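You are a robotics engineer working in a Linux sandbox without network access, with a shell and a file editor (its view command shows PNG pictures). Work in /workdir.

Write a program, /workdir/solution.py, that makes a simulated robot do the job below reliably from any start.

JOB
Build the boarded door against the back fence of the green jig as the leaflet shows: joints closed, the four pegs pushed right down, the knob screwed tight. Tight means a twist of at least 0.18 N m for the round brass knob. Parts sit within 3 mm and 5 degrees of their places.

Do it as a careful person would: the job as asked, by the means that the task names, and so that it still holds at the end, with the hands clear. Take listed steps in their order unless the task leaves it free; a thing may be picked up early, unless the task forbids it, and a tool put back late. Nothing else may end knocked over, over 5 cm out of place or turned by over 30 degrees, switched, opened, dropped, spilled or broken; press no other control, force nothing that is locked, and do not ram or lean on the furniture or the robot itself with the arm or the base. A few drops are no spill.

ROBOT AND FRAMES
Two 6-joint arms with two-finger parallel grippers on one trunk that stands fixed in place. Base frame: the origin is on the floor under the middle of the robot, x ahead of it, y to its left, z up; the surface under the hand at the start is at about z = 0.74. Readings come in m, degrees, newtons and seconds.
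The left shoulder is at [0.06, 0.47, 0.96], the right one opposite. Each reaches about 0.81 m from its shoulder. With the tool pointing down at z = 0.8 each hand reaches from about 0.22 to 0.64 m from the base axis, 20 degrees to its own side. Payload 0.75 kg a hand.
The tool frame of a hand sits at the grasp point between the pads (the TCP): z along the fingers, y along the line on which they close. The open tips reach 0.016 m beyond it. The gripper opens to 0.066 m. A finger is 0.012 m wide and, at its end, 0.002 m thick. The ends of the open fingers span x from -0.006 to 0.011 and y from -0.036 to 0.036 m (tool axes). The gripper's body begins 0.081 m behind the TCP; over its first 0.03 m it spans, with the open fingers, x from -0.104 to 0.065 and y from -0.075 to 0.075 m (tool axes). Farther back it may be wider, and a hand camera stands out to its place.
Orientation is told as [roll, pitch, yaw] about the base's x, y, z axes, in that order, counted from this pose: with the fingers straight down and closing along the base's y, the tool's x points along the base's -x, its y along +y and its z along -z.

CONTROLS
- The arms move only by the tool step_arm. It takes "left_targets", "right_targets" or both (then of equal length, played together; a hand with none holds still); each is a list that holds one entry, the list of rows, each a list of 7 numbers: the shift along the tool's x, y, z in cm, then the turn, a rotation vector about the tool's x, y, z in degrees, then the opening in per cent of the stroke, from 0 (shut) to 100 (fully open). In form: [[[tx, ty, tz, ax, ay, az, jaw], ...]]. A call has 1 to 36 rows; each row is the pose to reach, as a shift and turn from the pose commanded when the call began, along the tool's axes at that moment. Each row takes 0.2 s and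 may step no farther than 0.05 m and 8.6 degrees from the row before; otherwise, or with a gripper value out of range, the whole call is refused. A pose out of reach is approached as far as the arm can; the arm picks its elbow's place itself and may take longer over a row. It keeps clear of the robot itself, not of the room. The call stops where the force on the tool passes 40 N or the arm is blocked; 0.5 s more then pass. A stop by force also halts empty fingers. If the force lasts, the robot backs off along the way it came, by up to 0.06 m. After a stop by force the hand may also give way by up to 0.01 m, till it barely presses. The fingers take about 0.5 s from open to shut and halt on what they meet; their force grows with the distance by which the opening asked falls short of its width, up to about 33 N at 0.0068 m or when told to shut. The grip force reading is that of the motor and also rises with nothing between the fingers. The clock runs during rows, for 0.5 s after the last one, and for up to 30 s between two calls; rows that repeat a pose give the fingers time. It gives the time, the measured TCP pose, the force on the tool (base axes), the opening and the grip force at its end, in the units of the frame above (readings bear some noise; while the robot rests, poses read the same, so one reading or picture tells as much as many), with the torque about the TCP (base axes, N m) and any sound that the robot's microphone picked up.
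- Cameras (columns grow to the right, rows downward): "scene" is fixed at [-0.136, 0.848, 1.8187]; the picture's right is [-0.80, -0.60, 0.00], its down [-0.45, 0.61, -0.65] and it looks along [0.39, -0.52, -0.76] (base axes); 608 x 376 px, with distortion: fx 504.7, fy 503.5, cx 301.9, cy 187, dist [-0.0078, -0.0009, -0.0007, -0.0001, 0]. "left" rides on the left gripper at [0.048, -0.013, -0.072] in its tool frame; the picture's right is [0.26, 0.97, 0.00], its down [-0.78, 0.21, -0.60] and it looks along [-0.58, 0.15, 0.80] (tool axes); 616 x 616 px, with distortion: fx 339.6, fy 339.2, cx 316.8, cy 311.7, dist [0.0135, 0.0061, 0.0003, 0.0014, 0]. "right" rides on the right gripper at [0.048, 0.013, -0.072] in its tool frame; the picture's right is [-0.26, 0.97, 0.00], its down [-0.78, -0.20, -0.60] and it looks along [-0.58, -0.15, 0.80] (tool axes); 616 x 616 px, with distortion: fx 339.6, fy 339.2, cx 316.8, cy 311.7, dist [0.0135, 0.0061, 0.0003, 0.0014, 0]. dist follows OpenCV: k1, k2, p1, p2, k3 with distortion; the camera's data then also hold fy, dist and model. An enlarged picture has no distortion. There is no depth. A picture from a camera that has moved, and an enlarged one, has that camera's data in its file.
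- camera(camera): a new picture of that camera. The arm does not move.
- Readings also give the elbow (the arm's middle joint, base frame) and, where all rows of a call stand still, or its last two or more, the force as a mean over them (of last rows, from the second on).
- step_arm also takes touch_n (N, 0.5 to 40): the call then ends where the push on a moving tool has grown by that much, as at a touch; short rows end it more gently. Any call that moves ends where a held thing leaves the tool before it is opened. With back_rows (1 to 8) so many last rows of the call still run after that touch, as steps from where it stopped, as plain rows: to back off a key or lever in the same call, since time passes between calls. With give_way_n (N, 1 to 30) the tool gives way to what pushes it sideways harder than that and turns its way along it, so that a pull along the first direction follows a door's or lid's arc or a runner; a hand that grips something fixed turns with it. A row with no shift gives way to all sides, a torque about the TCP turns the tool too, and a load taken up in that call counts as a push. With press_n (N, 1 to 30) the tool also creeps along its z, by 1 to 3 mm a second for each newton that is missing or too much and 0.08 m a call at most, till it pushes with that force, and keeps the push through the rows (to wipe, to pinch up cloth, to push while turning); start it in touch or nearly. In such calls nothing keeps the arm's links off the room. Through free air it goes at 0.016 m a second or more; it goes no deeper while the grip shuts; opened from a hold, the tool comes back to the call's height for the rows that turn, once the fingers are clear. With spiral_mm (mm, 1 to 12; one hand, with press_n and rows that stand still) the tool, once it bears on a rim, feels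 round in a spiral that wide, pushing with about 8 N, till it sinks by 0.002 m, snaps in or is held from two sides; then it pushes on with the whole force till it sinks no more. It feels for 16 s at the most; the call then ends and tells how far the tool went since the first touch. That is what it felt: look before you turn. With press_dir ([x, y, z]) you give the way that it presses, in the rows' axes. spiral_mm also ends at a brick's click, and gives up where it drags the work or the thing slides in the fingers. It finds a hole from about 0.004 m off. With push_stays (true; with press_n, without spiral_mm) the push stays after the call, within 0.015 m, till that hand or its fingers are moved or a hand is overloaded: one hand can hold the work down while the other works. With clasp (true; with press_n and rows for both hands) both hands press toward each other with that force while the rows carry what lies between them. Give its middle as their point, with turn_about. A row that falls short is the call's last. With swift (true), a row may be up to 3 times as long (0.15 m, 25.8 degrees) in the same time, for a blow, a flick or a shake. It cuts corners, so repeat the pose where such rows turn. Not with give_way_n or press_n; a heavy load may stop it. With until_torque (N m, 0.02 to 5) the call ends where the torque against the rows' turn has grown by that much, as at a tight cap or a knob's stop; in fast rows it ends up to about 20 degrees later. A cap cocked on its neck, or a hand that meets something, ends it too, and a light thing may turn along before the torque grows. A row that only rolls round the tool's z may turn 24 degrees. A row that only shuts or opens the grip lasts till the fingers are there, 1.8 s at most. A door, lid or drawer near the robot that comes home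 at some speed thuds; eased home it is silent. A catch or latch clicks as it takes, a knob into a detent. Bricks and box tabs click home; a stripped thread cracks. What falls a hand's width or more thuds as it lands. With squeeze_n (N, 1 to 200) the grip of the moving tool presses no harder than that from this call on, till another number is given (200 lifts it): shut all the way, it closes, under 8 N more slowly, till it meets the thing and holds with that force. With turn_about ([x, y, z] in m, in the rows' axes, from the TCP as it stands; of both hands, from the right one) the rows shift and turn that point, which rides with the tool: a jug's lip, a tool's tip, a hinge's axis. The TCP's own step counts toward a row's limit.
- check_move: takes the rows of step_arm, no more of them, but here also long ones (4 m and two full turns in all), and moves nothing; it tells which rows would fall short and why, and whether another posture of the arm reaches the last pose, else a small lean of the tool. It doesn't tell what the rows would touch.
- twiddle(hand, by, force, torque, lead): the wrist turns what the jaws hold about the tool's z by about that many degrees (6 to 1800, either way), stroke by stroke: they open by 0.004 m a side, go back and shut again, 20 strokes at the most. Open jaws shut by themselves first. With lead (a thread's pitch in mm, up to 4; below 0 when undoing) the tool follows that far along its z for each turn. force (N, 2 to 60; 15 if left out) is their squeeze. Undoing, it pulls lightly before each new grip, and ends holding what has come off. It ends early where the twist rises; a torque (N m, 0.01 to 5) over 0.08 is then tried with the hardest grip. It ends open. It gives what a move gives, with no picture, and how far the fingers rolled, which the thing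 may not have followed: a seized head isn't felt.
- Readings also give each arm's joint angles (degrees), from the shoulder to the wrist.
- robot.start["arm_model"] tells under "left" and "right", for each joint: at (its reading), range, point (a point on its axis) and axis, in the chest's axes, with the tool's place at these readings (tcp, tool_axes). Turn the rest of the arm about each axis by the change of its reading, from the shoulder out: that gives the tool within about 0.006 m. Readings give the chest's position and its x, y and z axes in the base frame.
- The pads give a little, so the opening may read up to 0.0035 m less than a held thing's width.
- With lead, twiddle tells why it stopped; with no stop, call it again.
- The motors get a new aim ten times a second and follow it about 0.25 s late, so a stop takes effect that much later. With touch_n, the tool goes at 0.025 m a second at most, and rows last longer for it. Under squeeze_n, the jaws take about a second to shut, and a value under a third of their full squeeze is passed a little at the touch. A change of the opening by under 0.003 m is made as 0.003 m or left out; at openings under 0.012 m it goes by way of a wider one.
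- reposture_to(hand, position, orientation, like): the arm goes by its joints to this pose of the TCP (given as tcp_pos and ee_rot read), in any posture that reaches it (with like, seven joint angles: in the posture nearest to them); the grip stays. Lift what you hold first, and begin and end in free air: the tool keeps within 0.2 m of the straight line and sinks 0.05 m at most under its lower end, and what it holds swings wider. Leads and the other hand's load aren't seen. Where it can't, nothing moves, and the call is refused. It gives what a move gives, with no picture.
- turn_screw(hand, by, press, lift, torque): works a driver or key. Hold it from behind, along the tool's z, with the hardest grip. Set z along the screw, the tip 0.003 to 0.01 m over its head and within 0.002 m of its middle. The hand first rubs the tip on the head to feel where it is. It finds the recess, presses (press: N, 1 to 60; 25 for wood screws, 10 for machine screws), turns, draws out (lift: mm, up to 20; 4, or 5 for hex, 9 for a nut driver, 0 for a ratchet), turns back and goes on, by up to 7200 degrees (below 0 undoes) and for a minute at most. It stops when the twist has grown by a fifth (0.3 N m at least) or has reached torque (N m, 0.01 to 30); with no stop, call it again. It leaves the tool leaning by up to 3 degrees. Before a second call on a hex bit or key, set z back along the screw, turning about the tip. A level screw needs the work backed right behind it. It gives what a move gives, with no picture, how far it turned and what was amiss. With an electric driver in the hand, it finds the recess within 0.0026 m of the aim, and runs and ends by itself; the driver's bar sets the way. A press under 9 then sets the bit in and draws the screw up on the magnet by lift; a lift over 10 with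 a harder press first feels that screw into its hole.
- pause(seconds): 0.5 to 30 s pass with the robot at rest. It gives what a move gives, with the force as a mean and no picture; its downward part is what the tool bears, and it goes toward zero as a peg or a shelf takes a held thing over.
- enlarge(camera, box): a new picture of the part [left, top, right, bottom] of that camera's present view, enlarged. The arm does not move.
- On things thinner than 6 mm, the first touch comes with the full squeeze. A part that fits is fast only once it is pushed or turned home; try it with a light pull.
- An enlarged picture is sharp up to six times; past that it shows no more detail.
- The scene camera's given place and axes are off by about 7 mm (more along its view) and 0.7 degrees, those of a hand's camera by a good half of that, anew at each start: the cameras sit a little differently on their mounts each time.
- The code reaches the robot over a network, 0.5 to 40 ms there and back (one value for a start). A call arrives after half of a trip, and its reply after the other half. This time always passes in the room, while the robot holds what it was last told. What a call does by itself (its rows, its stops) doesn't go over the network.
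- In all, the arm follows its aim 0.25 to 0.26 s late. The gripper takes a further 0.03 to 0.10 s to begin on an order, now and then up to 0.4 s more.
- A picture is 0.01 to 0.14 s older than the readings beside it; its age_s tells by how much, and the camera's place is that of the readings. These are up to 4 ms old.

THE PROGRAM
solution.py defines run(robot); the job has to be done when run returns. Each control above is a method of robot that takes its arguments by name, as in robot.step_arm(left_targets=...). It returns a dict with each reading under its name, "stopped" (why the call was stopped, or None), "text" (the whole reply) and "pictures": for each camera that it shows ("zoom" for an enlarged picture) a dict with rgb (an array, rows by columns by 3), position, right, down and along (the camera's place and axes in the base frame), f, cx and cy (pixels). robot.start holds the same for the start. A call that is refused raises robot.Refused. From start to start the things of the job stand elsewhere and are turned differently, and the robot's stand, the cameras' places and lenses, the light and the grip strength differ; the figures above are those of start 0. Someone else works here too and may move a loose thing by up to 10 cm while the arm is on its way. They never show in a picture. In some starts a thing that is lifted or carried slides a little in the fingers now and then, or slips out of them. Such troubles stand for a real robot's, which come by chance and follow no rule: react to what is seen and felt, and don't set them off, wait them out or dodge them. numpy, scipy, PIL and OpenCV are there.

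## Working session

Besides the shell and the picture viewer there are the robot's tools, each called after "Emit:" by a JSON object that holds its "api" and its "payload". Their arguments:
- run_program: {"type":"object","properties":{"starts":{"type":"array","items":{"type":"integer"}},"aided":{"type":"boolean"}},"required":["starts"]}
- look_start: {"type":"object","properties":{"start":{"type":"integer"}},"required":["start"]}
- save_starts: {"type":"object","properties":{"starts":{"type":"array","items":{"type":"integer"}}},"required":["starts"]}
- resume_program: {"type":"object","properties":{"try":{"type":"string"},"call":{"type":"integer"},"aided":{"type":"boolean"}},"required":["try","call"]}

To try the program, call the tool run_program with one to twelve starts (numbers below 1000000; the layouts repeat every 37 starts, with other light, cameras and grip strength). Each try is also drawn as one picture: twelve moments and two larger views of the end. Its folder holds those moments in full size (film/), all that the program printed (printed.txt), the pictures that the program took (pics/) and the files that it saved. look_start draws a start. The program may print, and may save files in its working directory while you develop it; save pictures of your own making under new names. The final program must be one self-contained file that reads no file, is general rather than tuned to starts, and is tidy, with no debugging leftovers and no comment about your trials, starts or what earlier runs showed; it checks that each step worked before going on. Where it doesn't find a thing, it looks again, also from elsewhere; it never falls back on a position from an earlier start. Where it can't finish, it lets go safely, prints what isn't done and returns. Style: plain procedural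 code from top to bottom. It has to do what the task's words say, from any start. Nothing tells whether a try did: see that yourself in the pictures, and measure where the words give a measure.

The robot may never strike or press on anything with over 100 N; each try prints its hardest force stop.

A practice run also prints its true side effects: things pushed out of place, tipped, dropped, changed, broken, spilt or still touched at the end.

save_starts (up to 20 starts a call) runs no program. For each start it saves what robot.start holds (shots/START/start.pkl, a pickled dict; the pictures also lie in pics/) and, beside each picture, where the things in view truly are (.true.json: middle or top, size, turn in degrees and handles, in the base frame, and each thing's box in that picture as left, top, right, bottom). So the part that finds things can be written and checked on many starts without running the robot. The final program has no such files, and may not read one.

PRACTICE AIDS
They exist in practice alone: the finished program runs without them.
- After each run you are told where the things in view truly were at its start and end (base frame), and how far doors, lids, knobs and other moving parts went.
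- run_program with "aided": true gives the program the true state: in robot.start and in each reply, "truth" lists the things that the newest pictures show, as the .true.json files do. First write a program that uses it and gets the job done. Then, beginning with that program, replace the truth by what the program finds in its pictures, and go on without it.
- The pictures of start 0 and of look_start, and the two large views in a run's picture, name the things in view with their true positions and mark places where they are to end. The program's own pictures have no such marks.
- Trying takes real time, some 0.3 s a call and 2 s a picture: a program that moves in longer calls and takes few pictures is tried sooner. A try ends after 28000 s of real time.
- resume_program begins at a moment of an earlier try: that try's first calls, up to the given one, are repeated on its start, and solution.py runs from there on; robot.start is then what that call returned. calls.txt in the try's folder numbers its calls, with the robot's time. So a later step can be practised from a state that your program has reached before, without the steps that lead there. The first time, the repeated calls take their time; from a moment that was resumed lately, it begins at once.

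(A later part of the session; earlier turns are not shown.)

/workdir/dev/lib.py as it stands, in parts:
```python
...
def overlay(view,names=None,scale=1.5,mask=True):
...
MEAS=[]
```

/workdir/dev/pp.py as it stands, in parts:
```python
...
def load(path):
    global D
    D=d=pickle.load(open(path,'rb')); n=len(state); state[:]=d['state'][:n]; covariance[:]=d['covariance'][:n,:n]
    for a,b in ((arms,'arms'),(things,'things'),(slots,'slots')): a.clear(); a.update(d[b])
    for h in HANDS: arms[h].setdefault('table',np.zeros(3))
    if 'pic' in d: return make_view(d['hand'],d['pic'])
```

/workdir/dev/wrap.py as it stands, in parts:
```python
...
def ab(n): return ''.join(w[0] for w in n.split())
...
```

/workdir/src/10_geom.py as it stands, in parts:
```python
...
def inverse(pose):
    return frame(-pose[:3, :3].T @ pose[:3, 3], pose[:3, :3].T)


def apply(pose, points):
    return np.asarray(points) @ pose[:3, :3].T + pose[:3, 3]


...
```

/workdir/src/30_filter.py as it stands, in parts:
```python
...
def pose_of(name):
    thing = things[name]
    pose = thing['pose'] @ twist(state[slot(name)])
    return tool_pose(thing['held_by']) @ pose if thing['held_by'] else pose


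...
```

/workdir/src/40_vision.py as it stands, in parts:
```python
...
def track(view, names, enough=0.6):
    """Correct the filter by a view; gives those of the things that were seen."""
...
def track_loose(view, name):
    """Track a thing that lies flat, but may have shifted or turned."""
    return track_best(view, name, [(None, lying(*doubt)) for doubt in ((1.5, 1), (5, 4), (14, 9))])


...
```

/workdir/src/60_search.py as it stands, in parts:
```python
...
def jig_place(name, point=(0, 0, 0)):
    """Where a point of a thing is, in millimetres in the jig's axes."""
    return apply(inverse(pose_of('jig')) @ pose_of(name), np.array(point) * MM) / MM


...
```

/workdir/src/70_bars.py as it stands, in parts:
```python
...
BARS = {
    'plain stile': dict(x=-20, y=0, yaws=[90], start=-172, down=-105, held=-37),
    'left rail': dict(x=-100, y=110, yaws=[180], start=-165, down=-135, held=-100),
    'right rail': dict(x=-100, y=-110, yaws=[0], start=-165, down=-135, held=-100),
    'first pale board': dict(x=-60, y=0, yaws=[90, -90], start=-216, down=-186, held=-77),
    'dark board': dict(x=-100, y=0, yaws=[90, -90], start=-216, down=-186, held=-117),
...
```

```bash
cd /workdir && cat src/80_round.py src/90_job.py; cat dev/wrap.py dev/x5.py
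```

```text
# ------------------------------------------------- the pegs, the rose, the knob
# For each kind: the height at which the pads take it, how far the tips may go
# past that point, and how wide the jaws open for it.

ROUND = {
    'peg': dict(height=28, overlaps=[4, 1], opening=26),
    'rose': dict(height=2.5, overlaps=[3], opening=50),
    'knob': dict(height=21, overlaps=[9], opening=46),
}
HOLES = [('plain stile', 110), ('plain stile', -110), ('studded stile', -110), ('studded stile', 110)]
SPINS = [frame(axes=rz(angle * DEG)) for angle in range(0, 360, 15)]


def kind_of(name):
    return ROUND[name.split()[0]]


def round_grips(name):
    """Grips on a round thing, with their costs and leans; the knob sits on the tool's axis."""
    kind, grips = kind_of(name), []
    for lean in (0, 4, *range(-50, 51, 10), -55, 55):
        for overlap in kind['overlaps']:
            axes = ry(-lean * DEG) @ DOWN
            pad = TIP * [name != 'knob' or abs(lean) > 5, 0, 1] - overlap * MM * UP
            grips.append(((lean / 27) ** 2 + 0.5 * (kind['overlaps'][0] - overlap) + (-35 < lean < -5),
                          lean, frame(kind['height'] * MM * UP - axes @ pad, axes)))
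    return grips


def best_spin(hand, name, place, grip, world):
    """The cost and the pose of the best way round to hold a round thing at a place."""
    opening = kind_of(name)['opening'] * MM
    poses = sorted((place @ spin @ grip for spin in SPINS), key=lambda pose: strain(hand, pose))
    return min(((trouble_at(hand, pose, opening, world), pose) for pose in poses[:12]),
               key=lambda option: option[0])


def plan_round(name, place, most_lean):
    """The hand and tool pose to take a thing with, and a stand if it must go by one."""
    world, pose = obstacles([name]), pose_of(name)
    choices = [(hand, *grip) for hand in HANDS for grip in round_grips(name)]
    extra = np.array([cost for _, cost, _, _ in choices])

    def costs_at(where):
        return np.array([best_spin(hand, name, where, grip, world)[0] for hand, _, _, grip in choices])

    take = costs_at(pose) + extra
    put = costs_at(place) + [0 if abs(lean) <= most_lean else np.inf for _, _, lean, _ in choices]
    options = [((take + put).min(), (take + put).argmin(), None)]
    for stand in [in_jig(-234, y) for y in (-70, 0, 70)] if options[0][0] > 3 else []:
        there = costs_at(stand)
        options.append(((take + there).min() + (there + put + extra).min() + 1,
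                        (take + there).argmin(), stand))
    note('plan', name, [(round(o[0], 1), *choices[o[1]][0:3:2]) for o in options])
    choice, stand = cheapest(options, 'move the ' + name)
    hand, _, _, grip = choices[choice]
    return hand, best_spin(hand, name, pose, grip, world)[1], stand


def take_round(hand, name, tool):
    grip = inverse(pose_of(name)) @ tool
    back = np.r_[0, 0, -1.0]

    def above(distance):
        pose = pose_of(name) @ grip
        return shifted(pose, distance * MM * unit(pose[:3, :3] @ back + UP))

    travel(hand, above(35))
    set_jaws(hand, (kind_of(name)['opening'] + 14) * MM)
    view = look(hand)
    track(view, [other for other in things if other != name])
    if not track_best(view, name, [(None, lying(1.5, 0)), (None, spread(3, 4))], 0.7):
        raise Trouble('the %s is not there' % name)
    set_jaws(hand, kind_of(name)['opening'] * MM)
    go(hand, above(16), 1.8 * MM)
    go(hand, above(0), 1.3 * MM, 8 * MM)
    close_on(hand, name)
    glide(hand, raised(tool_pose(hand), 22 * MM), 6 * MM)


def carrying(hand, name, point):
    """The tool's pose that brings a held thing upright, with its foot at that point."""
    pose = pose_of(name)
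    return holding_at(hand, name, frame(point, turn_between(pose[:3, 2], UP) @ pose[:3, :3]))


def bring_over(hand, name, target, below):
    """Hold a round thing just over the point that target() gives on the things below."""
    grip = inverse(pose_of(name)) @ tool_pose(hand)
    tool = best_spin(hand, name, frame(target()), grip, obstacles())[1]
    beyond = unit(-tool[:3, 0] * [1, 1, 0]) * (SHAPES[name]['size'][0] - 10 * MM)
    travel(hand, shifted(tool, beyond + 14 * MM * UP))
    loosen_door(lying(1.5, 0.4))
    for height in (7, 3):
        view = look(hand)
        track(view, ['jig', *below], 0.5)
        see_in_hand(view, name)
        note('over', name, (pose_of(name)[:3, 3] - target()) / MM, np.arccos(pose_of(name)[2, 2]) / DEG)
        go(hand, carrying(hand, name, target() + height * MM * UP), 1.5 * MM, 6 * MM)


def stand_up(hand, name, stand):
    """Stand a thing on the jig's plate, to take it afresh."""
    bring_over(hand, name, lambda: stand[:3, 3], [])
    glide(hand, carrying(hand, name, stand[:3, 3] - 0.7 * MM * UP), 1.5 * MM)
    let_go(hand, name, kind_of(name)['opening'] * MM, lying(1.5, 0))
    lay_flat(name, PLATE, lying(1.5, 0))
    go(hand, raised(tool_pose(hand), 25 * MM), pace=10 * MM)


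def fetch(name, place, most_lean=60):
    """Get a round thing into a hand that can bring it to its place."""
    for _ in range(3):
        hand, tool, stand = plan_round(name, place, most_lean)
        take_round(hand, name, tool)
        if stand is None:
            return hand
        stand_up(hand, name, stand)
    raise Trouble('no good grip on the ' + name)


def lower_in(hand, name, mouth, below, enough):
    """Dip a held thing at the mouth of its seat until it goes in that many millimetres."""
    for offsets in ([0, 0, 1.2, -1.2], [0, 1.2j, -1.2j, 0], [2, -2, 2j, -2j], [0, 0, 0, 0]):
        bring_over(hand, name, mouth, below)
        for offset in offsets:
            aside = offset * np.exp(1j * heading(tool_pose(hand)))
            point = mouth() + np.array([aside.real, aside.imag, 0]) * MM
            if offset or np.linalg.norm(pose_of(name)[:3, 3] - point - 3 * MM * UP) > MM:
                go(hand, carrying(hand, name, point + 3 * MM * UP), 0.9 * MM, 4 * MM)
            a = (pose_of(name)[:3, 3] - mouth()) / MM
            glide(hand, carrying(hand, name, point - (enough + 3) * MM * UP), 2 * MM)
            note('  dip', a, '->', (pose_of(name)[:3, 3] - mouth()) / MM, arms[hand]['force'])
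            if pose_of(name)[2, 3] < mouth()[2] - enough * MM:
                return
            glide(hand, carrying(hand, name, point + 5 * MM * UP), 4 * MM)
    raise Trouble('the %s does not go in' % name)


def stile_of(name):
    return HOLES[PEGS.index(name)][0] if name in PEGS else 'studded stile'


def seat_of(name, rise=0.0):
    """The point so many millimetres over that at which the foot of a round thing belongs."""
    x, y, z = (HOLES[PEGS.index(name)][1], 5, 0) if name in PEGS else (0, 0, 20 if name == 'rose' else 25)
    return apply(pose_of(stile_of(name)), np.array([x, y, z + rise]) * MM)


def near_seat(name):
    x, y, z = (pose_of(name)[:3, 3] - seat_of(name)) / MM
    return np.hypot(x, y) < 5 and z < (17 if name in PEGS else 13) and pose_of(name)[2, 2] > 0.95


def loosen_door(doubt):
    """Allow for the door's having slid on the plate, all in one piece."""
    parts = [name for name in things if name.split()[0] in ROUND and 'block' not in name
             and not things[name]['held_by'] and near_seat(name)]
    loosen('studded stile', doubt)
    for name in built_before('studded stile') + parts:
        fasten(name, pose_of(name), lying(0.5, 0.2), 'studded stile')


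def see_on_seat(name, hand=None):
    """How many millimetres a thing that was let go stands over its seat."""
    stile = stile_of(name)
    for count in range(3):
        around = seat_of(name, 20) + 25 * MM * np.r_[np.eye(3), -np.eye(3)]
        view = look(hand) if hand and not count else look_at(around, 0.15, 50 * DEG)
        del things[name]
        loosen_door(lying(1 + 2 * count, 0.3))
        track(view, ['jig', *BARS], 0.55)
        for rise, doubt in ((0, 2), (11, 4), (5, 6)):
            fasten(name, frame(seat_of(name, rise)), spread(np.array([0.4, 0.4, doubt]), 0.2 + rise / 8), stile)
            if track(view, [name], 0.7):
                note('rise', name, (pose_of(name)[:3, 3] - seat_of(name)) / MM)
                return (pose_of(name)[2, 3] - seat_of(name)[2]) / MM
    anchor(name, frame(seat_of(name, 25)), lying(9, 0))
    raise Trouble('the %s is not in its place' % name)


def close_joints(side):
    """Press the door toward the back fence, in line with the rail on that side."""
    push('studded stile', (min(-200, jig_place('studded stile')[0] - 20), 80 * side), -200, 20, 12)


def tap(name):
    """Push a peg down with shut fingertips; gives the hand that did it."""
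    world, options = obstacles([name]), []
    for hand in HANDS:
        for lean in range(0, 51, 10):
            axes = ry(-lean * DEG) @ DOWN
            grip = frame(36 * MM * UP - axes @ (TIP + [3.5 * MM * (lean > 0), 0, 0]), axes)
            cost, pose = best_spin(hand, name, frame(pose_of(name)[:3, 3]), grip, world)
            options.append((cost + (lean / 27) ** 2, hand, pose))
    hand, pose = cheapest(options, 'push down ' + name)
    travel(hand, raised(pose, 12 * MM))
    set_jaws(hand, 0)
    go(hand, raised(pose, 4 * MM), 1.2 * MM, 4 * MM)
    glide(hand, raised(pose, PLATE - pose_of(name)[2, 3]), 2 * MM, -15 * UP)
    note('tap', (tool_pose(hand)[:3, 3] - pose[:3, 3]) / MM, arms[hand]['force'])
    go(hand, raised(pose, 12 * MM), pace=6 * MM)
    set_jaws(hand, 30 * MM)
    return hand


def fit_peg(name):
    hand = None
    if not near_seat(name):
        hand = fetch(name, frame(seat_of(name)))
        lower_in(hand, name, lambda: seat_of(name, 20), [stile_of(name)], 3.5)
        foot = np.r_[pose_of(name)[:2, 3], PLATE] + 0.7 * MM * AHEAD
        glide(hand, carrying(hand, name, foot), 3 * MM, 1.5 * AHEAD - UP)
        note('  down', (pose_of(name)[:3, 3] - seat_of(name)) / MM, arms[hand]['force'])
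        let_go(hand, name, 30 * MM, lying(1, 0))
        go(hand, raised(tool_pose(hand), 22 * MM), pace=10 * MM)
    for attempt in range(4):
        rise = see_on_seat(name, hand)
        if rise < 0.8:
            return
        if rise > 5 or attempt:
            close_joints(np.sign(jig_place(name)[1]))
        hand = tap(name)
    raise Trouble('the %s does not go right down' % name)


def fit_rose(name):
    hand = None
    if not near_seat(name) or see_on_seat(name) > 3:
        hand = fetch(name, frame(seat_of(name, 5)))
        lower_in(hand, name, lambda: seat_of(name, 15), ['studded stile'], 3)
        foot = np.r_[pose_of(name)[:2, 3], seat_of(name, 4)[2]] + 0.5 * MM * AHEAD
        glide(hand, carrying(hand, name, foot), 2 * MM)
        note('  down', (pose_of(name)[:3, 3] - seat_of(name)) / MM, arms[hand]['force'])
        let_go(hand, name, 50 * MM, lying(1, 0))
        go(hand, raised(tool_pose(hand), 25 * MM), pace=10 * MM)
    if see_on_seat(name, hand) > 3:
        raise Trouble('the rose is not down on the stile')


def on_knob(hand):
    """The tool's pose on the knob's axis, as upright as the arm can reach, rolled as it is."""
    point, rolled = pose_of('knob')[:3, 3] + 28 * MM * UP, arms[hand]['q'][5]
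    outward = unit((point - SHOULDER[hand]) * [1, 1, 0])
    for lean in np.arange(12) * DEG:
        pose = frame(point, turn_between(-UP, np.sin(lean) * outward - np.cos(lean) * UP) @ DOWN)
        q = readings_for(hand, pose)
        if q[2] > JOINT_LOW[2]:
            break
    return pose @ frame(axes=rz(rolled - q[5]))


def twist_felt(hand, angle):
    """Roll the wrist to an angle in degrees; gives the torque against it."""
    roll_to(hand, angle * DEG)
    return -arms[hand]['moment'] @ tool_pose(hand)[:3, 2]


def take_knob_afresh(hand, idle):
    """Open, roll back, look, and grip the knob again; notes the wrist's own friction in idle."""
    if held_by(hand):
        let_go(hand, 'knob', 44 * MM, lying(1, 0))
    roll_to(hand, -168 * DEG)
    idle += [twist_felt(hand, angle) for angle in (-162, -156)]
    view = look(hand)
    loosen_door(lying(2, 0.3))
    fasten('knob', frame([*seat_of('knob')[:2], pose_of('knob')[2, 3]]),
           spread(np.array([0.3, 0.3, 1.5]), 0.2), 'studded stile')
    if 'knob' not in track(view, ['jig', 'studded stile', 'knob'], 0.55):
        raise Trouble('the knob is not on the stud')
    if off_by(hand, on_knob(hand)) > MM:
        go(hand, on_knob(hand), MM, 4 * MM)
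    close_on(hand, 'knob')


def screw_knob(hand):
    """Turn the knob, stroke by stroke, until it is down and the pads slip at enough twist."""
    idle, arms[hand]['squeeze'] = [], 24
    for _ in range(14):
        take_knob_afresh(hand, idle)
        rise, felt = (pose_of('knob')[2, 3] - seat_of('knob')[2]) / MM, []
        angle = arms[hand]['aim'][5] / DEG
        while angle < 160 and len(felt) < 5:
            angle = min(160, angle + (6 if felt else 40 if rise < 1.5 else 80))
            twist_now = twist_felt(hand, angle) - np.mean(idle)
            felt = felt + [twist_now] if twist_now > 0.12 else []
        note('knob', rise, angle, np.mean(idle) * 100, np.array(felt) * 100, jig_place('studded stile'))
        if len(felt) == 5 and rise < 2 and np.mean(felt) > 0.24:
            break
        if len(felt) == 5:
            arms[hand]['squeeze'] += 5
    else:
        raise Trouble('the knob does not come tight')
    arms[hand]['squeeze'] = 200
    let_go(hand, 'knob', 50 * MM, lying(1, 0))
    go(hand, raised(tool_pose(hand), 30 * MM), pace=10 * MM)


def fit_knob(name):
    if near_seat(name):
        hand = min(HANDS, key=lambda hand: np.linalg.norm(seat_of(name) - SHOULDER[hand]))
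        travel(hand, raised(on_knob(hand), 30 * MM))
        set_jaws(hand, 44 * MM)
        go(hand, on_knob(hand), 2 * MM, 6 * MM)
    else:
        hand = fetch(name, frame(seat_of(name, 7)), 5)
        lower_in(hand, name, lambda: seat_of(name, 10), ['studded stile', 'rose'], 2.5)
        roll_to(hand, 160 * DEG)
    screw_knob(hand)
    if see_on_seat(name, hand) > 1.5:
        raise Trouble('the knob is not down on the rose')


# ------------------------------------------------------------------- the job

def put_down(hand, name):
    """Set a thing down that is still in the fingers after a step has failed."""
    if name in BARS and pose_of(name)[2, 3] > PLATE + 5 * MM:
        place = things[name]['taken_from']
        travel(hand, holding_at(hand, name, raised(place, 20 * MM)))
        glide(hand, holding_at(hand, name, place), 5 * MM)
    elif name not in BARS and not near_seat(name):
        stand_up(hand, name, in_jig(-234, 70 * SIDE[hand]))


def free_hands():
    """Put down what the hands hold and bring both to rest."""
    for hand in sorted(HANDS, key=lambda hand: -off_by(hand, rest_pose(hand))):
        call('pause', seconds=1)
        for name in held_by(hand):
            width = SHAPES[name]['size'][1]
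            try:
                if arms[hand]['opening'] > width - 5 * MM:
                    put_down(hand, name)
            except Trouble as trouble:
                print('While putting down the %s, %s.' % (name, trouble))
            if held_by(hand):
                let_go(hand, name, width + 8 * MM, lying(5, 5))
        if arms[hand]['jaw'] == 0:
            set_jaws(hand, arms[hand]['opening'] + 6 * MM)
        glide(hand, raised(tool_pose(hand), 40 * MM), 10 * MM)
        cruise(hand, rest_pose(hand))
        wake(hand)


def persist(step, name):
    """Do a step with a thing; after a failure, find the thing again and start the step anew."""
    failures = 0
    while failures < 6:
        try:
            if failures:
                free_hands()
            if name not in things or failures and (name in BARS or not near_seat(name)):
                find_again(name)
            elif failures:
                see_on_seat(name)
            return step(name)
        except Trouble as trouble:
            print('The %s takes another try: %s.' % (name, trouble))
            failures += 1 if name in things else 3
    raise Trouble('the %s could not be fitted' % name)


def close_door():
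    """Press the finished door against the back fence, and measure that it is there."""
    for _ in range(3):
        for side in (1, -1):
            close_joints(side)
        loosen_door(lying(4, 1))
        inspect('studded stile')
        if shortfalls('studded stile').max() < 2:
            return
    raise Trouble('the door does not lie against the back fence')


STEPS = ([(fit_bar, name) for name in BARS] + [(fit_peg, name) for name in PEGS]
         + [(fit_rose, 'rose'), (fit_knob, 'knob')])


def run(robot):
    link['robot'], to_do = robot, list(STEPS)
    for hand in HANDS:
        start_arm(hand, robot.start)
    try:
        for hand in HANDS:
            wake(hand)
        survey()
        while to_do:
            persist(*to_do[0])
            del to_do[0]
        close_door()
        print('The door is built.')
    except Trouble as trouble:
        print('Stopped, because %s.  Not fitted: %s.' % (trouble, ', '.join(name for _, name in to_do) or 'nothing'))
    try:
        free_hands()
    except Trouble as trouble:
        print('The hands are not at rest: %s.' % trouble)

# ======================= development wrapper =======================
import pickle, time, os
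np.set_printoptions(precision=1, suppress=True, linewidth=200)
DEV = dict(calls=0, pics=0, t=0, truth={})
def ab(n): return ''.join(w[0] for w in n.split())
def note(*a): trace('#', *a)
def trace(*a):
    with open('trace.txt', 'a') as f: print('c%d t%.0f' % (DEV['calls'], DEV['t']), *[('%.1f' % x if isinstance(x, float) else x) for x in a], file=f)
_call = call
def call(control, **k):
    r = _call(control, **k); DEV['calls'] += 1; DEV['t'] = r.get('t', DEV['t'])
    if control == 'camera':
        DEV['pic'] = r['pictures'][k['camera']]
        for t in r.get('truth') or []: DEV['truth'][len(DEV['truth'])] = t
        DEV['seen'] = r.get('truth')
    if r.get('stopped'): trace('STOP', r['stopped'])
    for l in r['text'].split('\n'):
        if 'sound' in l.lower() or 'heard' in l.lower(): trace(l)
    DEV['reply'] = r
    if DEV['calls'] > 1250: raise RuntimeError('too many calls')
    return r
def snapshot():
    return dict(state=state.copy(), covariance=covariance.copy(), arms=arms, things=things, slots=slots, rnd=RANDOM.bit_generator.state, calls=DEV['calls'], memory=globals().get('memory'))
def restore(d):
    state[:] = d['state']; covariance[:] = d['covariance']; RANDOM.bit_generator.state = d['rnd']
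    for a, b in ((arms, 'arms'), (things, 'things'), (slots, 'slots')): a.clear(); a.update(d[b])
    if d.get('memory') is not None: memory.clear(); memory.update(d['memory'])
    DEV['calls'] = d['calls']
def door_truth():
    T = {}
    for t in DEV.get('seen') or []:
        c = apply(inverse(pose_of('jig')), t['centre']) / MM
        if ('stile' in t['name'] or 'rail' in t['name']) and abs(c[1]) < 130: T[ab(t['name']) + '+-'[int(c[1] < -50)]] = round(c[0], 1)
    return ' '.join('%s%.0f' % i for i in T.items())
def checkpoint(tag):
    d = snapshot(); d['recent'] = []
    pickle.dump(d, open('cp_%s.pkl' % tag.replace(' ', '_'), 'wb')); trace('# done', tag, door_truth())
def overlay(view, scale=1.3):
    im = cv2.resize(view['rgb'].clip(0, 255).astype(np.uint8), None, fx=scale, fy=scale, interpolation=cv2.INTER_CUBIC)
    sc = scene_in(view, things)
    for s, C in sc:
        for u, v in (visible_edges(view, s, C, sc)[1] + .5) * scale - .5: cv2.circle(im, (int(u * 16), int(v * 16)), 10, (255, 0, 255), -1, cv2.LINE_AA, 4)
    return np.ascontiguousarray(im[::-1, ::-1, ::-1])
_look = look
def look(hand):
    v = _look(hand); DEV['pics'] += 1; v['n'] = DEV['calls']
    d = snapshot(); d['arms'] = {h: {k: x for k, x in a.items() if k != 'window'} for h, a in arms.items()}
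    d['covariance'] = d['covariance'].astype(np.float64)
    pickle.dump(dict(d, hand=hand, pic=DEV['pic'], seen=DEV['seen']), open('look%04d.pkl' % v['n'], 'wb'))
    return v
_measure = measure
def measure(view, names):
    f = _measure(view, names); trace('  v%d' % view.get('n', 0), ' '.join('%s:%.2f' % (ab(n), x) for n, x in zip(names, f['found'])), '/%.0f' % f['surprise']); return f
_track = track
def track(view, *a, **k):
    r = _track(view, *a, **k); cv2.imwrite('o%04d.jpg' % view.get('n', 0), overlay(view))
    if DEV.get('seen') and view.get('n') == DEV['calls']:
        out = []
        for n in r:
            if n == 'jig': continue
            c = apply(pose_of(n), SHAPES[n]['size'][2] / 2 * UP); t = min(DEV['seen'], key=lambda t: np.linalg.norm(c[:2] - t['centre'][:2]))
            if np.linalg.norm(c[:2] - t['centre'][:2]) < .015: out.append('%s(%.1f,%.1f)' % (ab(n), *((c - t['centre'])[:2] / MM)))
        if out: trace('    err', *out)
    return r
_track_best = track_best
def track_best(view, name, *a, **k):
    r = _track_best(view, name, *a, **k); cv2.imwrite('o%04d.jpg' % view.get('n', 0), overlay(view)); return r
_glide = glide
def glide(h, T, *a, **k):
    _glide(h, T, *a, **k)
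    trace('glide', h, T[:3, 3] / MM, 'miss', (tool_pose(h)[:3, 3] - T[:3, 3]) / MM, np.linalg.norm(untwist(inverse(T) @ tool_pose(h))[3:]) / DEG, 'F', arms[h]['force'], 'o', arms[h]['opening'] / MM)
def truth_poses(truth):
    out={}; pegs=list(PEGS); jy = pose_of('jig')[1, 3]
    for t in truth:
        c=np.array(t['centre']); y=t['yaw']*DEG; n=t['name']; p=np.r_[c[:2],t['foot_top_z'][0]]
        if n=='plain stile': out[n]=frame(p,rz(y+np.pi))
        elif n=='studded stile': out[n]=frame(p,rz(y))
        elif n=='door rail': out['left rail' if c[1]>jy else 'right rail']=frame(p,rz(y-np.pi/2))
        elif n=='dark door board': out['dark board']=frame(p,rz(y))
        elif n=='pale door board': out['first pale board' if c[1]>jy else 'last pale board']=frame(p,rz(y))
        elif n in('peg block','knob block'): out[n]=frame(p,rz(y))
        elif n=='walnut peg' and t['tilt']==0: out[pegs.pop(0)]=frame(p)
        elif n=='brass knob rose' and 'rose' in SHAPES: out['rose']=frame(p)
        elif n=='round brass knob' and 'knob' in SHAPES: out['knob']=frame(p)
    return out
def seen_truth(): return list({(t['name'], tuple(t['centre'])): t for t in DEV['truth'].values()}.values())
def report(names):
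    note(' '.join('%s(%.1f,%.1f,%.1f)' % (ab(n), *jig_place(n)[:2], wrap(heading(pose_of(n)) - heading(pose_of('jig'))) / DEG) for n in names))
def resume(robot, path):
    link['robot'] = robot; d = pickle.load(open('/workdir/runs/' + path, 'rb')); restore(d); glances[:] = d['recent']
_send = send
def send(h, aims):
    try: _send(h, aims)
    finally:
        with open('sends.pkl', 'ab') as f:
            a = arms[h]; pickle.dump(dict(n=DEV['calls'], hand=h, aim=aims[-1], q=a['q'], F=a['force'], M=a['moment'], ways=a.get('ways'), learnt=a['learnt'].copy()), f)

def vs_truth(names):
    TR = seen_truth(); out = []
    for n in names:
        if n not in things or n == 'jig' or not TR: continue
        P = pose_of(n); c = apply(P, SHAPES[n]['size'][2] / 2 * UP + [.0965 * (n == 'leaflet'), 0, 0]); t = min(TR, key=lambda t: np.linalg.norm(c[:2] - t['centre'][:2]))
        y = {'plain stile': 180, 'studded stile': 0, 'door rail': -90}.get(t['name']); e = np.linalg.norm(c[:2] - t['centre'][:2]) / MM
        bad = (y is not None and abs(wrap(heading(P) - (t['yaw'] + y) * DEG)) > 1) or ('stile' in n and n != t['name'])
        out.append('%s%.0f%s' % (ab(n), e, '!!' * int(bad)))
    return ' '.join(out)
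_survey = survey
def survey():
    _survey(); checkpoint('survey'); print('  ', vs_truth(things), 'pics', DEV['pics'], 'cpu %.0f' % time.process_time(), 'MB', resource.getrusage(resource.RUSAGE_SELF).ru_maxrss // 1024)
import resource
_persist = persist
def persist(step, name):
    trace('=====', name); _persist(step, name); checkpoint(name)
```

```bash
cd /workdir && cat dev/x5.py; cat ed.py sh.py; cat dev/pp.py; cat dev/g1.py; ls dev | head -80; df -h /workdir | tail -1; du -sh runs
```

```text
def vs_truth(names):
    TR = seen_truth(); out = []
    for n in names:
        if n not in things or n == 'jig' or not TR: continue
        P = pose_of(n); c = apply(P, SHAPES[n]['size'][2] / 2 * UP + [.0965 * (n == 'leaflet'), 0, 0]); t = min(TR, key=lambda t: np.linalg.norm(c[:2] - t['centre'][:2]))
        y = {'plain stile': 180, 'studded stile': 0, 'door rail': -90}.get(t['name']); e = np.linalg.norm(c[:2] - t['centre'][:2]) / MM
        bad = (y is not None and abs(wrap(heading(P) - (t['yaw'] + y) * DEG)) > 1) or ('stile' in n and n != t['name'])
        out.append('%s%.0f%s' % (ab(n), e, '!!' * int(bad)))
    return ' '.join(out)
_survey = survey
def survey():
    _survey(); checkpoint('survey'); print('  ', vs_truth(things), 'pics', DEV['pics'], 'cpu %.0f' % time.process_time(), 'MB', resource.getrusage(resource.RUSAGE_SELF).ru_maxrss // 1024)
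import resource
_persist = persist
def persist(step, name):
    trace('=====', name); _persist(step, name); checkpoint(name)
def sub(p,a,b):
    p='/workdir/'+p; s=open(p).read(); assert s.count(a)>=1,(p,a); open(p,'w').write(s.replace(a,b))
def between(p,a,b,new):
    p='/workdir/'+p; s=open(p).read(); i=s.index(a); j=s.index(b,i) if b else len(s); open(p,'w').write(s[:i]+new+s[j:])
import sys,cv2,numpy as np,glob
d=glob.glob('/workdir/runs/%s_*'%sys.argv[1])[0] if '_' not in sys.argv[1] else '/workdir/runs/'+sys.argv[1]
ims=[]
for a in sys.argv[2:]:
    if a[0]=='r':
        import pickle; im=pickle.load(open('%s/look%04d.pkl'%(d,int(a[1:])),'rb'))['pic']['rgb'][::-1,::-1,::-1]; im=cv2.resize(im,(801,801),interpolation=cv2.INTER_CUBIC)
    else: im=cv2.imread('%s/o%04d.jpg'%(d,int(a)))
    cv2.putText(im,a,(5,25),0,.8,(0,255,255),2); ims.append(im)
n=len(ims); cols=n if n<=3 else (2 if n==4 else 3 if n<=6 else 4); s=min(801,1600//cols)
ims=[cv2.resize(i,(s,s),interpolation=cv2.INTER_AREA) for i in ims]; ims+=[np.zeros_like(ims[0])]*(-n%cols)
cv2.imwrite('/tmp/s.png',np.vstack([np.hstack(ims[i:i+cols]) for i in range(0,len(ims),cols)]))
exec(open('/workdir/dev/lib.py').read())
def load(path):
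    global D
    D=d=pickle.load(open(path,'rb')); n=len(state); state[:]=d['state'][:n]; covariance[:]=d['covariance'][:n,:n]
    for a,b in ((arms,'arms'),(things,'things'),(slots,'slots')): a.clear(); a.update(d[b])
    for h in HANDS: arms[h].setdefault('table',np.zeros(3))
    if 'pic' in d: return make_view(d['hand'],d['pic'])
exec(open('/workdir/dev/pp.py').read())
for n in sys.argv[2:]:
    v=load(f'runs/{sys.argv[1]}/look{int(n):04d}.pkl'); names=[b for b in BARS if abs(jig_place(b)[1])<130]; track(v,['jig']+names)
    print(n,' '.join('%s(%.1f,%.1f,%.1f)' % (ab(b), *jig_place(b)[:2], wrap(2*(heading(pose_of(b)) - heading(pose_of('jig'))-BARS[b]['yaws'][0]*DEG))/2 / DEG) for b in names),MEAS[-1])
    print('    ',[(ab(t['name']),np.round(np.array(t['centre'])*1e3).tolist(),t['yaw'],t['tilt']) for t in D['seen'] if abs(t['centre'][1]-pose_of('jig')[1,3])<.13 and 'leaf' not in t['name']])
a2.py
a3.py
a4.py
a5.py
a6.py
a7.py
a8.py
ba.pkl
base0.py
c1.py
c10.py
c11.py
c2.py
c3.py
c4.py
c5.py
c6.py
c7.py
c8.py
c9.py
e1.py
e2.py
e3.py
e4.py
fitdim.py
g1.py
g2.py
g3.py
g4.py
g5.py
j1.py
j2.py
j3.py
jigs.pkl
k1.py
k2.py
kin0.py
lib.py
pp.py
sheet.py
t1.py
t2.py
t3.py
t4.py
t5.py
t6.py
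t7.py
t8.py
v1.py
vis0.py
wrap.py
x1.py
x2.py
x3.py
x4.py
x5.py
x6.py
/dev/vda        252G  7.3G   74G   9% /
5.2G	runs
```

```bash
cd /workdir && export OMP_NUM_THREADS=1 && cat dev/lib.py | head -30; cat > dev/h1.py <<'E'
exec(open('/workdir/dev/pp.py').read())
v=load('runs/027_start8/look0266.pkl')
names=[b for b in BARS if abs(jig_place(b)[1])<130]
print(names,[jig_place(n) for n in names])
seen=track(v,['jig']+names,0.7); print(seen)
a=overlay(v,1.3)
for o in names:
    if o not in seen: print(o,track_loose(v,o),jig_place(o))
b=overlay(v,1.3)
c=cv2.resize(v['rgb'].clip(0,255).astype(np.uint8),None,fx=1.3,fy=1.3,interpolation=cv2.INTER_CUBIC)[::-1,::-1,::-1]
cv2.imwrite('/tmp/s.png',np.hstack([c,b]))
E
python3 dev/h1.py
```

```text
import glob,pickle,sys,time,os
for _f in sorted(glob.glob('/workdir/src/*.py')): exec(compile(open(_f).read(),_f,'exec'))
np.set_printoptions(precision=2,suppress=True,linewidth=170)
def overlay(view,names=None,scale=1.5,mask=True):
    im=cv2.resize(view['rgb'].clip(0,255).astype(np.uint8),None,fx=scale,fy=scale,interpolation=cv2.INTER_CUBIC)
    for n in names or things:
        C=inverse(camera_of(view))@pose_of(n)
        _,px,_,_=visible_edges(view,SHAPES[n],C,scene_in(view,things))
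        for u,v in (px+.5)*scale-.5: cv2.circle(im,(int(u*16),int(v*16)),10,(255,0,255),-1,cv2.LINE_AA,4)
    if mask:
        cs,_=cv2.findContours(cv2.resize(view['clear'],None,fx=scale,fy=scale).astype(np.uint8),cv2.RETR_LIST,cv2.CHAIN_APPROX_NONE); cv2.drawContours(im,cs,-1,(0,255,255),1)
    return im[::-1,::-1]
def sheet(ims,cols,out,size=None):
    ims=[cv2.resize(np.ascontiguousarray(i),(size,size*i.shape[0]//i.shape[1]),interpolation=cv2.INTER_AREA) if size else i for i in ims]
    ims+= [np.zeros_like(ims[0])]*(-len(ims)%cols)
    cv2.imwrite(out,np.vstack([np.hstack(ims[i:i+cols]) for i in range(0,len(ims),cols)])[...,::-1])
def reset():
    state[:]=0; covariance[:]=0; arms.clear(); things.clear(); slots.clear()
def truth_poses(truth):
    out={}; pegs=list(PEGS)
    for t in truth:
        c=np.array(t['centre']); y=t['yaw']*DEG; n=t['name']; p=np.r_[c[:2],t['foot_top_z'][0]]
        if n=='plain stile': out[n]=frame(p,rz(y+np.pi))
        elif n=='studded stile': out[n]=frame(p,rz(y))
        elif n=='door rail': out['left rail' if 'left rail' not in out and (c[1]>0.05) else 'right rail']=frame(p,rz(y-np.pi/2))
        elif n=='dark door board': out['dark board']=frame(p,rz(y))
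        elif n=='pale door board': out['first pale board' if c[1]>0.05 else 'last pale board']=frame(p,rz(y))
        elif n in('peg block','knob block'): out[n]=frame(p,rz(y))
        elif n=='walnut peg' and t['tilt']==0: out[pegs.pop(0)]=frame(p)
        elif n=='brass knob rose' and 'rose' in SHAPES: out['rose']=frame(p)
['plain stile', 'left rail', 'right rail', 'first pale board'] [array([-19.83,   0.05,   0.18]), array([-100.12,  110.8 ,    0.18]), array([-100.32, -110.31,    0.29]), array([-60.33,   0.43,   0.  ])]
['jig', 'plain stile', 'left rail', 'right rail']Traceback (most recent call last):
  File "/workdir/dev/h1.py", line 6, in <module>
    a=overlay(v,1.3)
  File "<string>", line 6, in overlay
TypeError: 'float' object is not iterable
```

View /tmp/s.png

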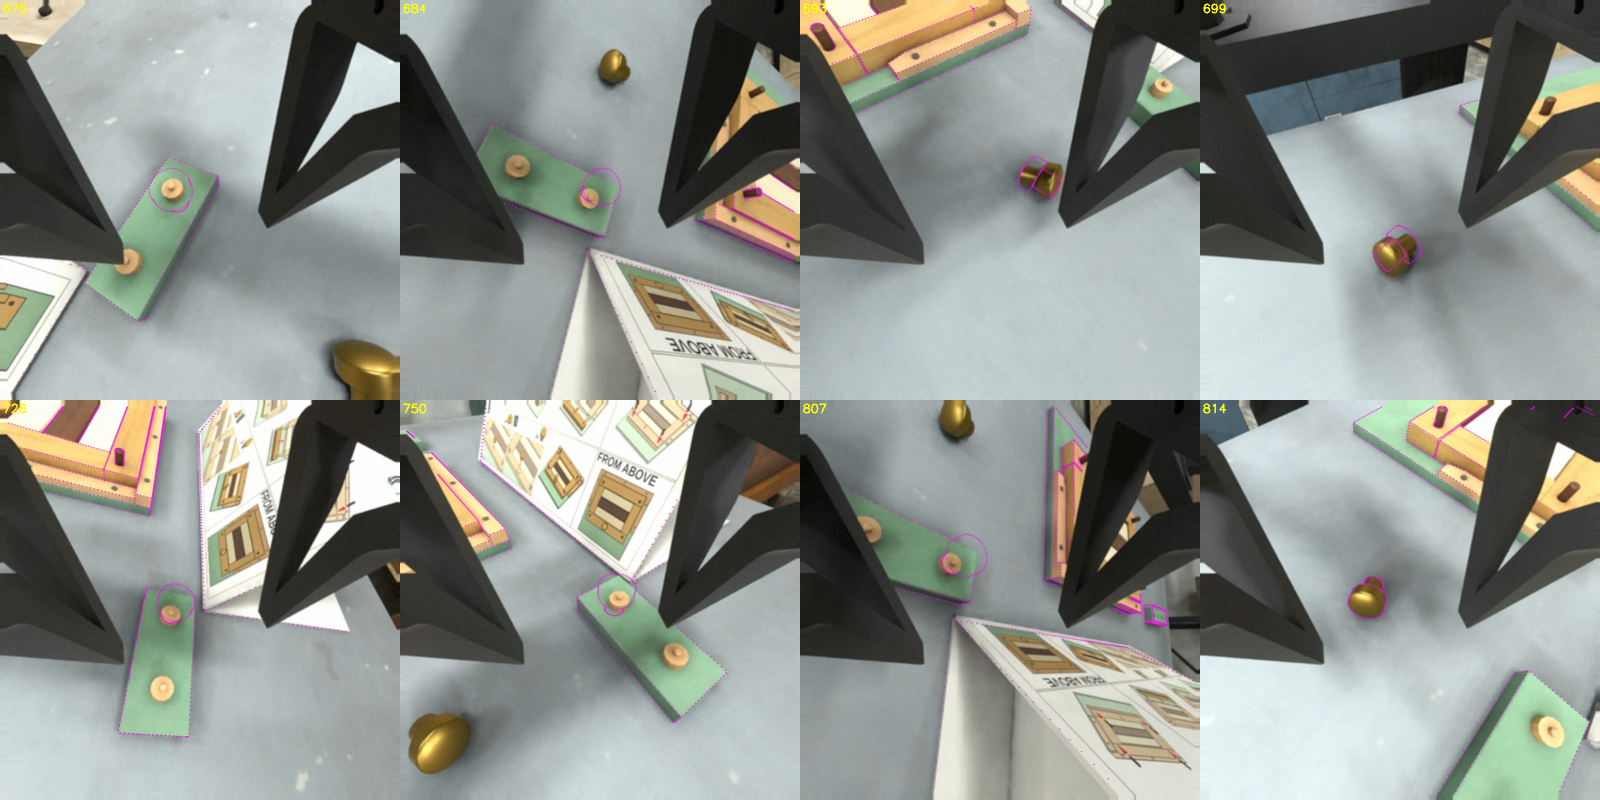

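```bash
cd /workdir && export OMP_NUM_THREADS=1 && sed -n 30,60p dev/lib.py; cat > dev/h1.py <<'E'
exec(open('/workdir/dev/pp.py').read())
v=load('runs/027_start8/look0266.pkl')
names=[b for b in BARS if abs(jig_place(b)[1])<130]
seen=track(v,['jig']+names,0.7); print(seen)
a=overlay(v,None,1.3,False)
for o in names:
    if o not in seen: print(o,track_loose(v,o),jig_place(o))
b=overlay(v,None,1.3,False)
cv2.imwrite('/tmp/s.png',np.hstack([a,b])[...,::-1])
E
python3 dev/h1.py
```

```text
        elif n=='brass knob rose' and 'rose' in SHAPES: out['rose']=frame(p)
        elif n=='round brass knob' and 'knob' in SHAPES: out['knob']=frame(p)
    return out
def all_truth(d):
    T={}
    for e in d['log']:
        for t in e['r'].get('truth',[]): T[(t['name'],tuple(t['centre']))]=t
    return list(T.values())
def load_view(e):
    h=e['h']; arms[h]['q']=joints(h,read_pose(e['r'],h)); arms[h]['opening']=e['r'][h+'_opening']; let_flex(h)
    return make_view(h,e['pic'])
class Plot:
    def __init__(s,x0,x1,y0,y1,dx,dy,W=800,H=600):
        s.r=(x0,x1,y0,y1); s.W,s.H=W,H; s.im=np.full((H,W,3),255,np.uint8)
        for x in np.arange(np.ceil(x0/dx)*dx,x1,dx): u,_=s.p(x,y0); cv2.line(s.im,(u,0),(u,H),(220,220,220)); cv2.putText(s.im,'%g'%round(x,3),(u,H-4),0,.4,(0,0,0))
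        for y in np.arange(np.ceil(y0/dy)*dy,y1,dy): _,v=s.p(x0,y); cv2.line(s.im,(0,v),(W,v),(220,220,220)); cv2.putText(s.im,'%g'%round(y,3),(2,v),0,.4,(0,0,0))
    def p(s,x,y): x0,x1,y0,y1=s.r; return int((x-x0)/(x1-x0)*s.W),int((y1-y)/(y1-y0)*s.H)
    def dot(s,x,y,c=(0,0,0),r=2): cv2.circle(s.im,s.p(x,y),r,c,-1)

def ab(n): return ''.join(w[0] for w in n.split())
_measure=measure
def measure(view,names):
    f=_measure(view,names); MEAS.append(' '.join(f"{ab(n)}:{x:.2f}" for n,x in zip(names,f['found']))+f" /{f['surprise']:.0f}"); return f
MEAS=[]
['jig', 'plain stile', 'left rail', 'right rail']
first pale board True [-54.23   0.86   0.04]
```

View /tmp/s.png

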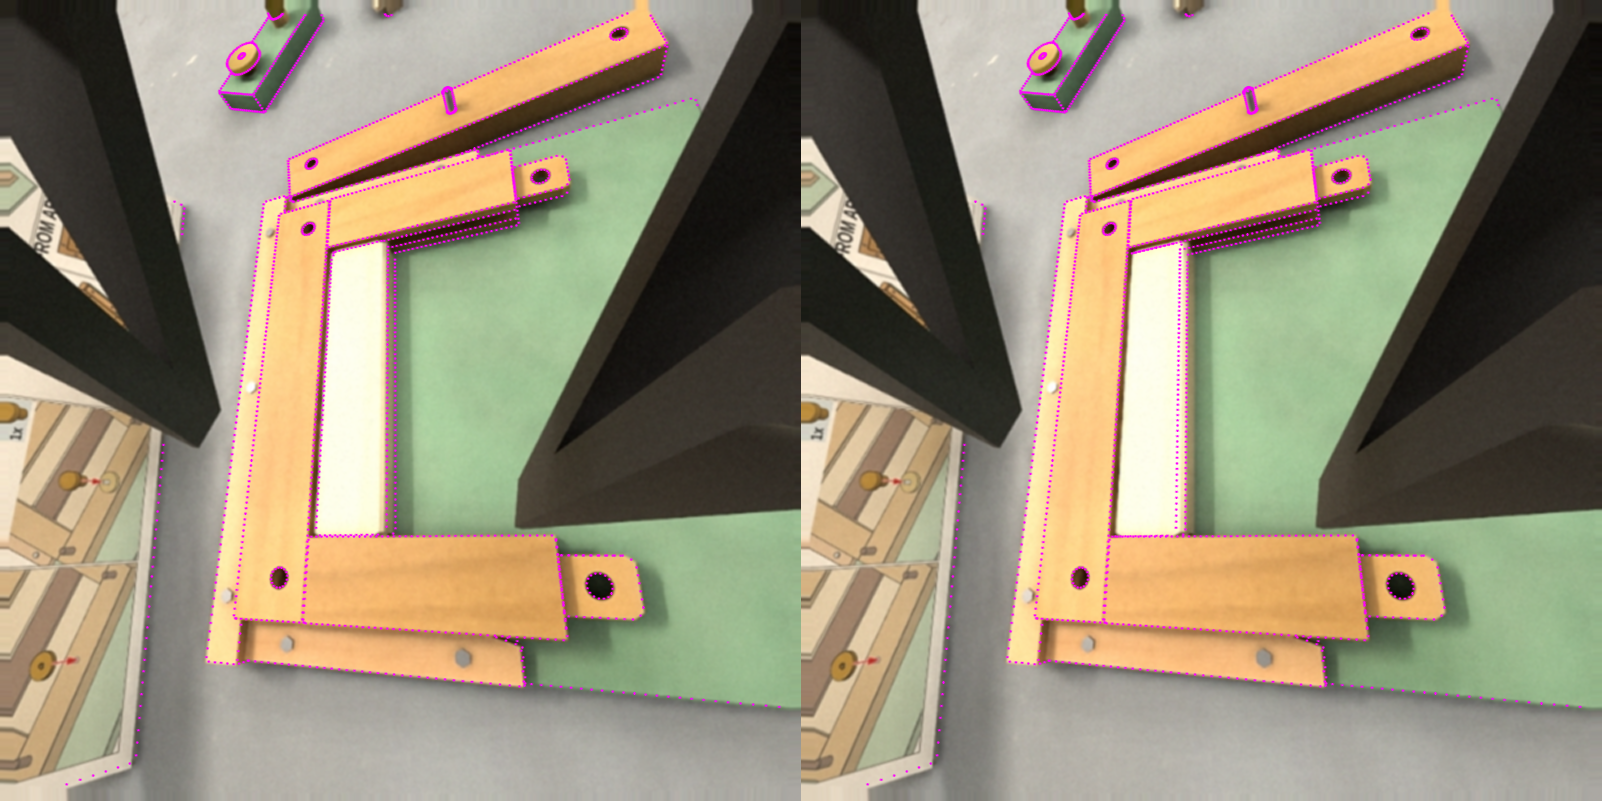

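```bash
cd /workdir && export OMP_NUM_THREADS=1 && cat > dev/h1.py <<'E'
exec(open('/workdir/dev/pp.py').read())
v=load('runs/027_start8/look0266.pkl')
names=[b for b in BARS if abs(jig_place(b)[1])<130]
seen=track(v,['jig']+names,0.7); print(seen,MEAS)
print([(ab(t['name']),np.round(apply(inverse(pose_of('jig')),t['centre'])*1e3,1).tolist(),t['yaw'],t['tilt'],t.get('size')) for t in D['seen'] if abs(t['centre'][1]-pose_of('jig')[1,3])<.13 and 'leaf' not in t['name']])
a=overlay(v,None,6,False); c=cv2.resize(v['rgb'].clip(0,255).astype(np.uint8),None,fx=6,fy=6,interpolation=cv2.INTER_CUBIC)[::-1,::-1]
s=6/1.3
def crop(i,y0,y1): return i[int(y0*s):int(y1*s),int(280*s):int(430*s)]
cv2.imwrite('/tmp/s.png',np.vstack([np.hstack([crop(a,220,300),crop(c,220,300)]),np.hstack([crop(a,470,560),crop(c,470,560)])])[...,::-1])
E
python3 dev/h1.py
```

```text
['jig', 'plain stile', 'left rail', 'right rail'] ['j:0.94 ps:0.95 lr:0.97 rr:0.95 fpb:0.49 /6', 'j:0.94 ps:0.95 lr:0.97 rr:0.95 /3']
[('ps', [-19.3, 0.9, 10.3], -90.0, 0, [0.26, 0.04, 0.02]), ('dr', [-99.2, 112.0, 10.3], -90.0, 0, [0.04, 0.18, 0.02]), ('dr', [-99.4, -109.0, 10.3], 90.0, 0, [0.04, 0.18, 0.02]), ('pdb', [-59.3, 1.9, 8.3], 90.0, 0, [0.192, 0.04, 0.016])]
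```

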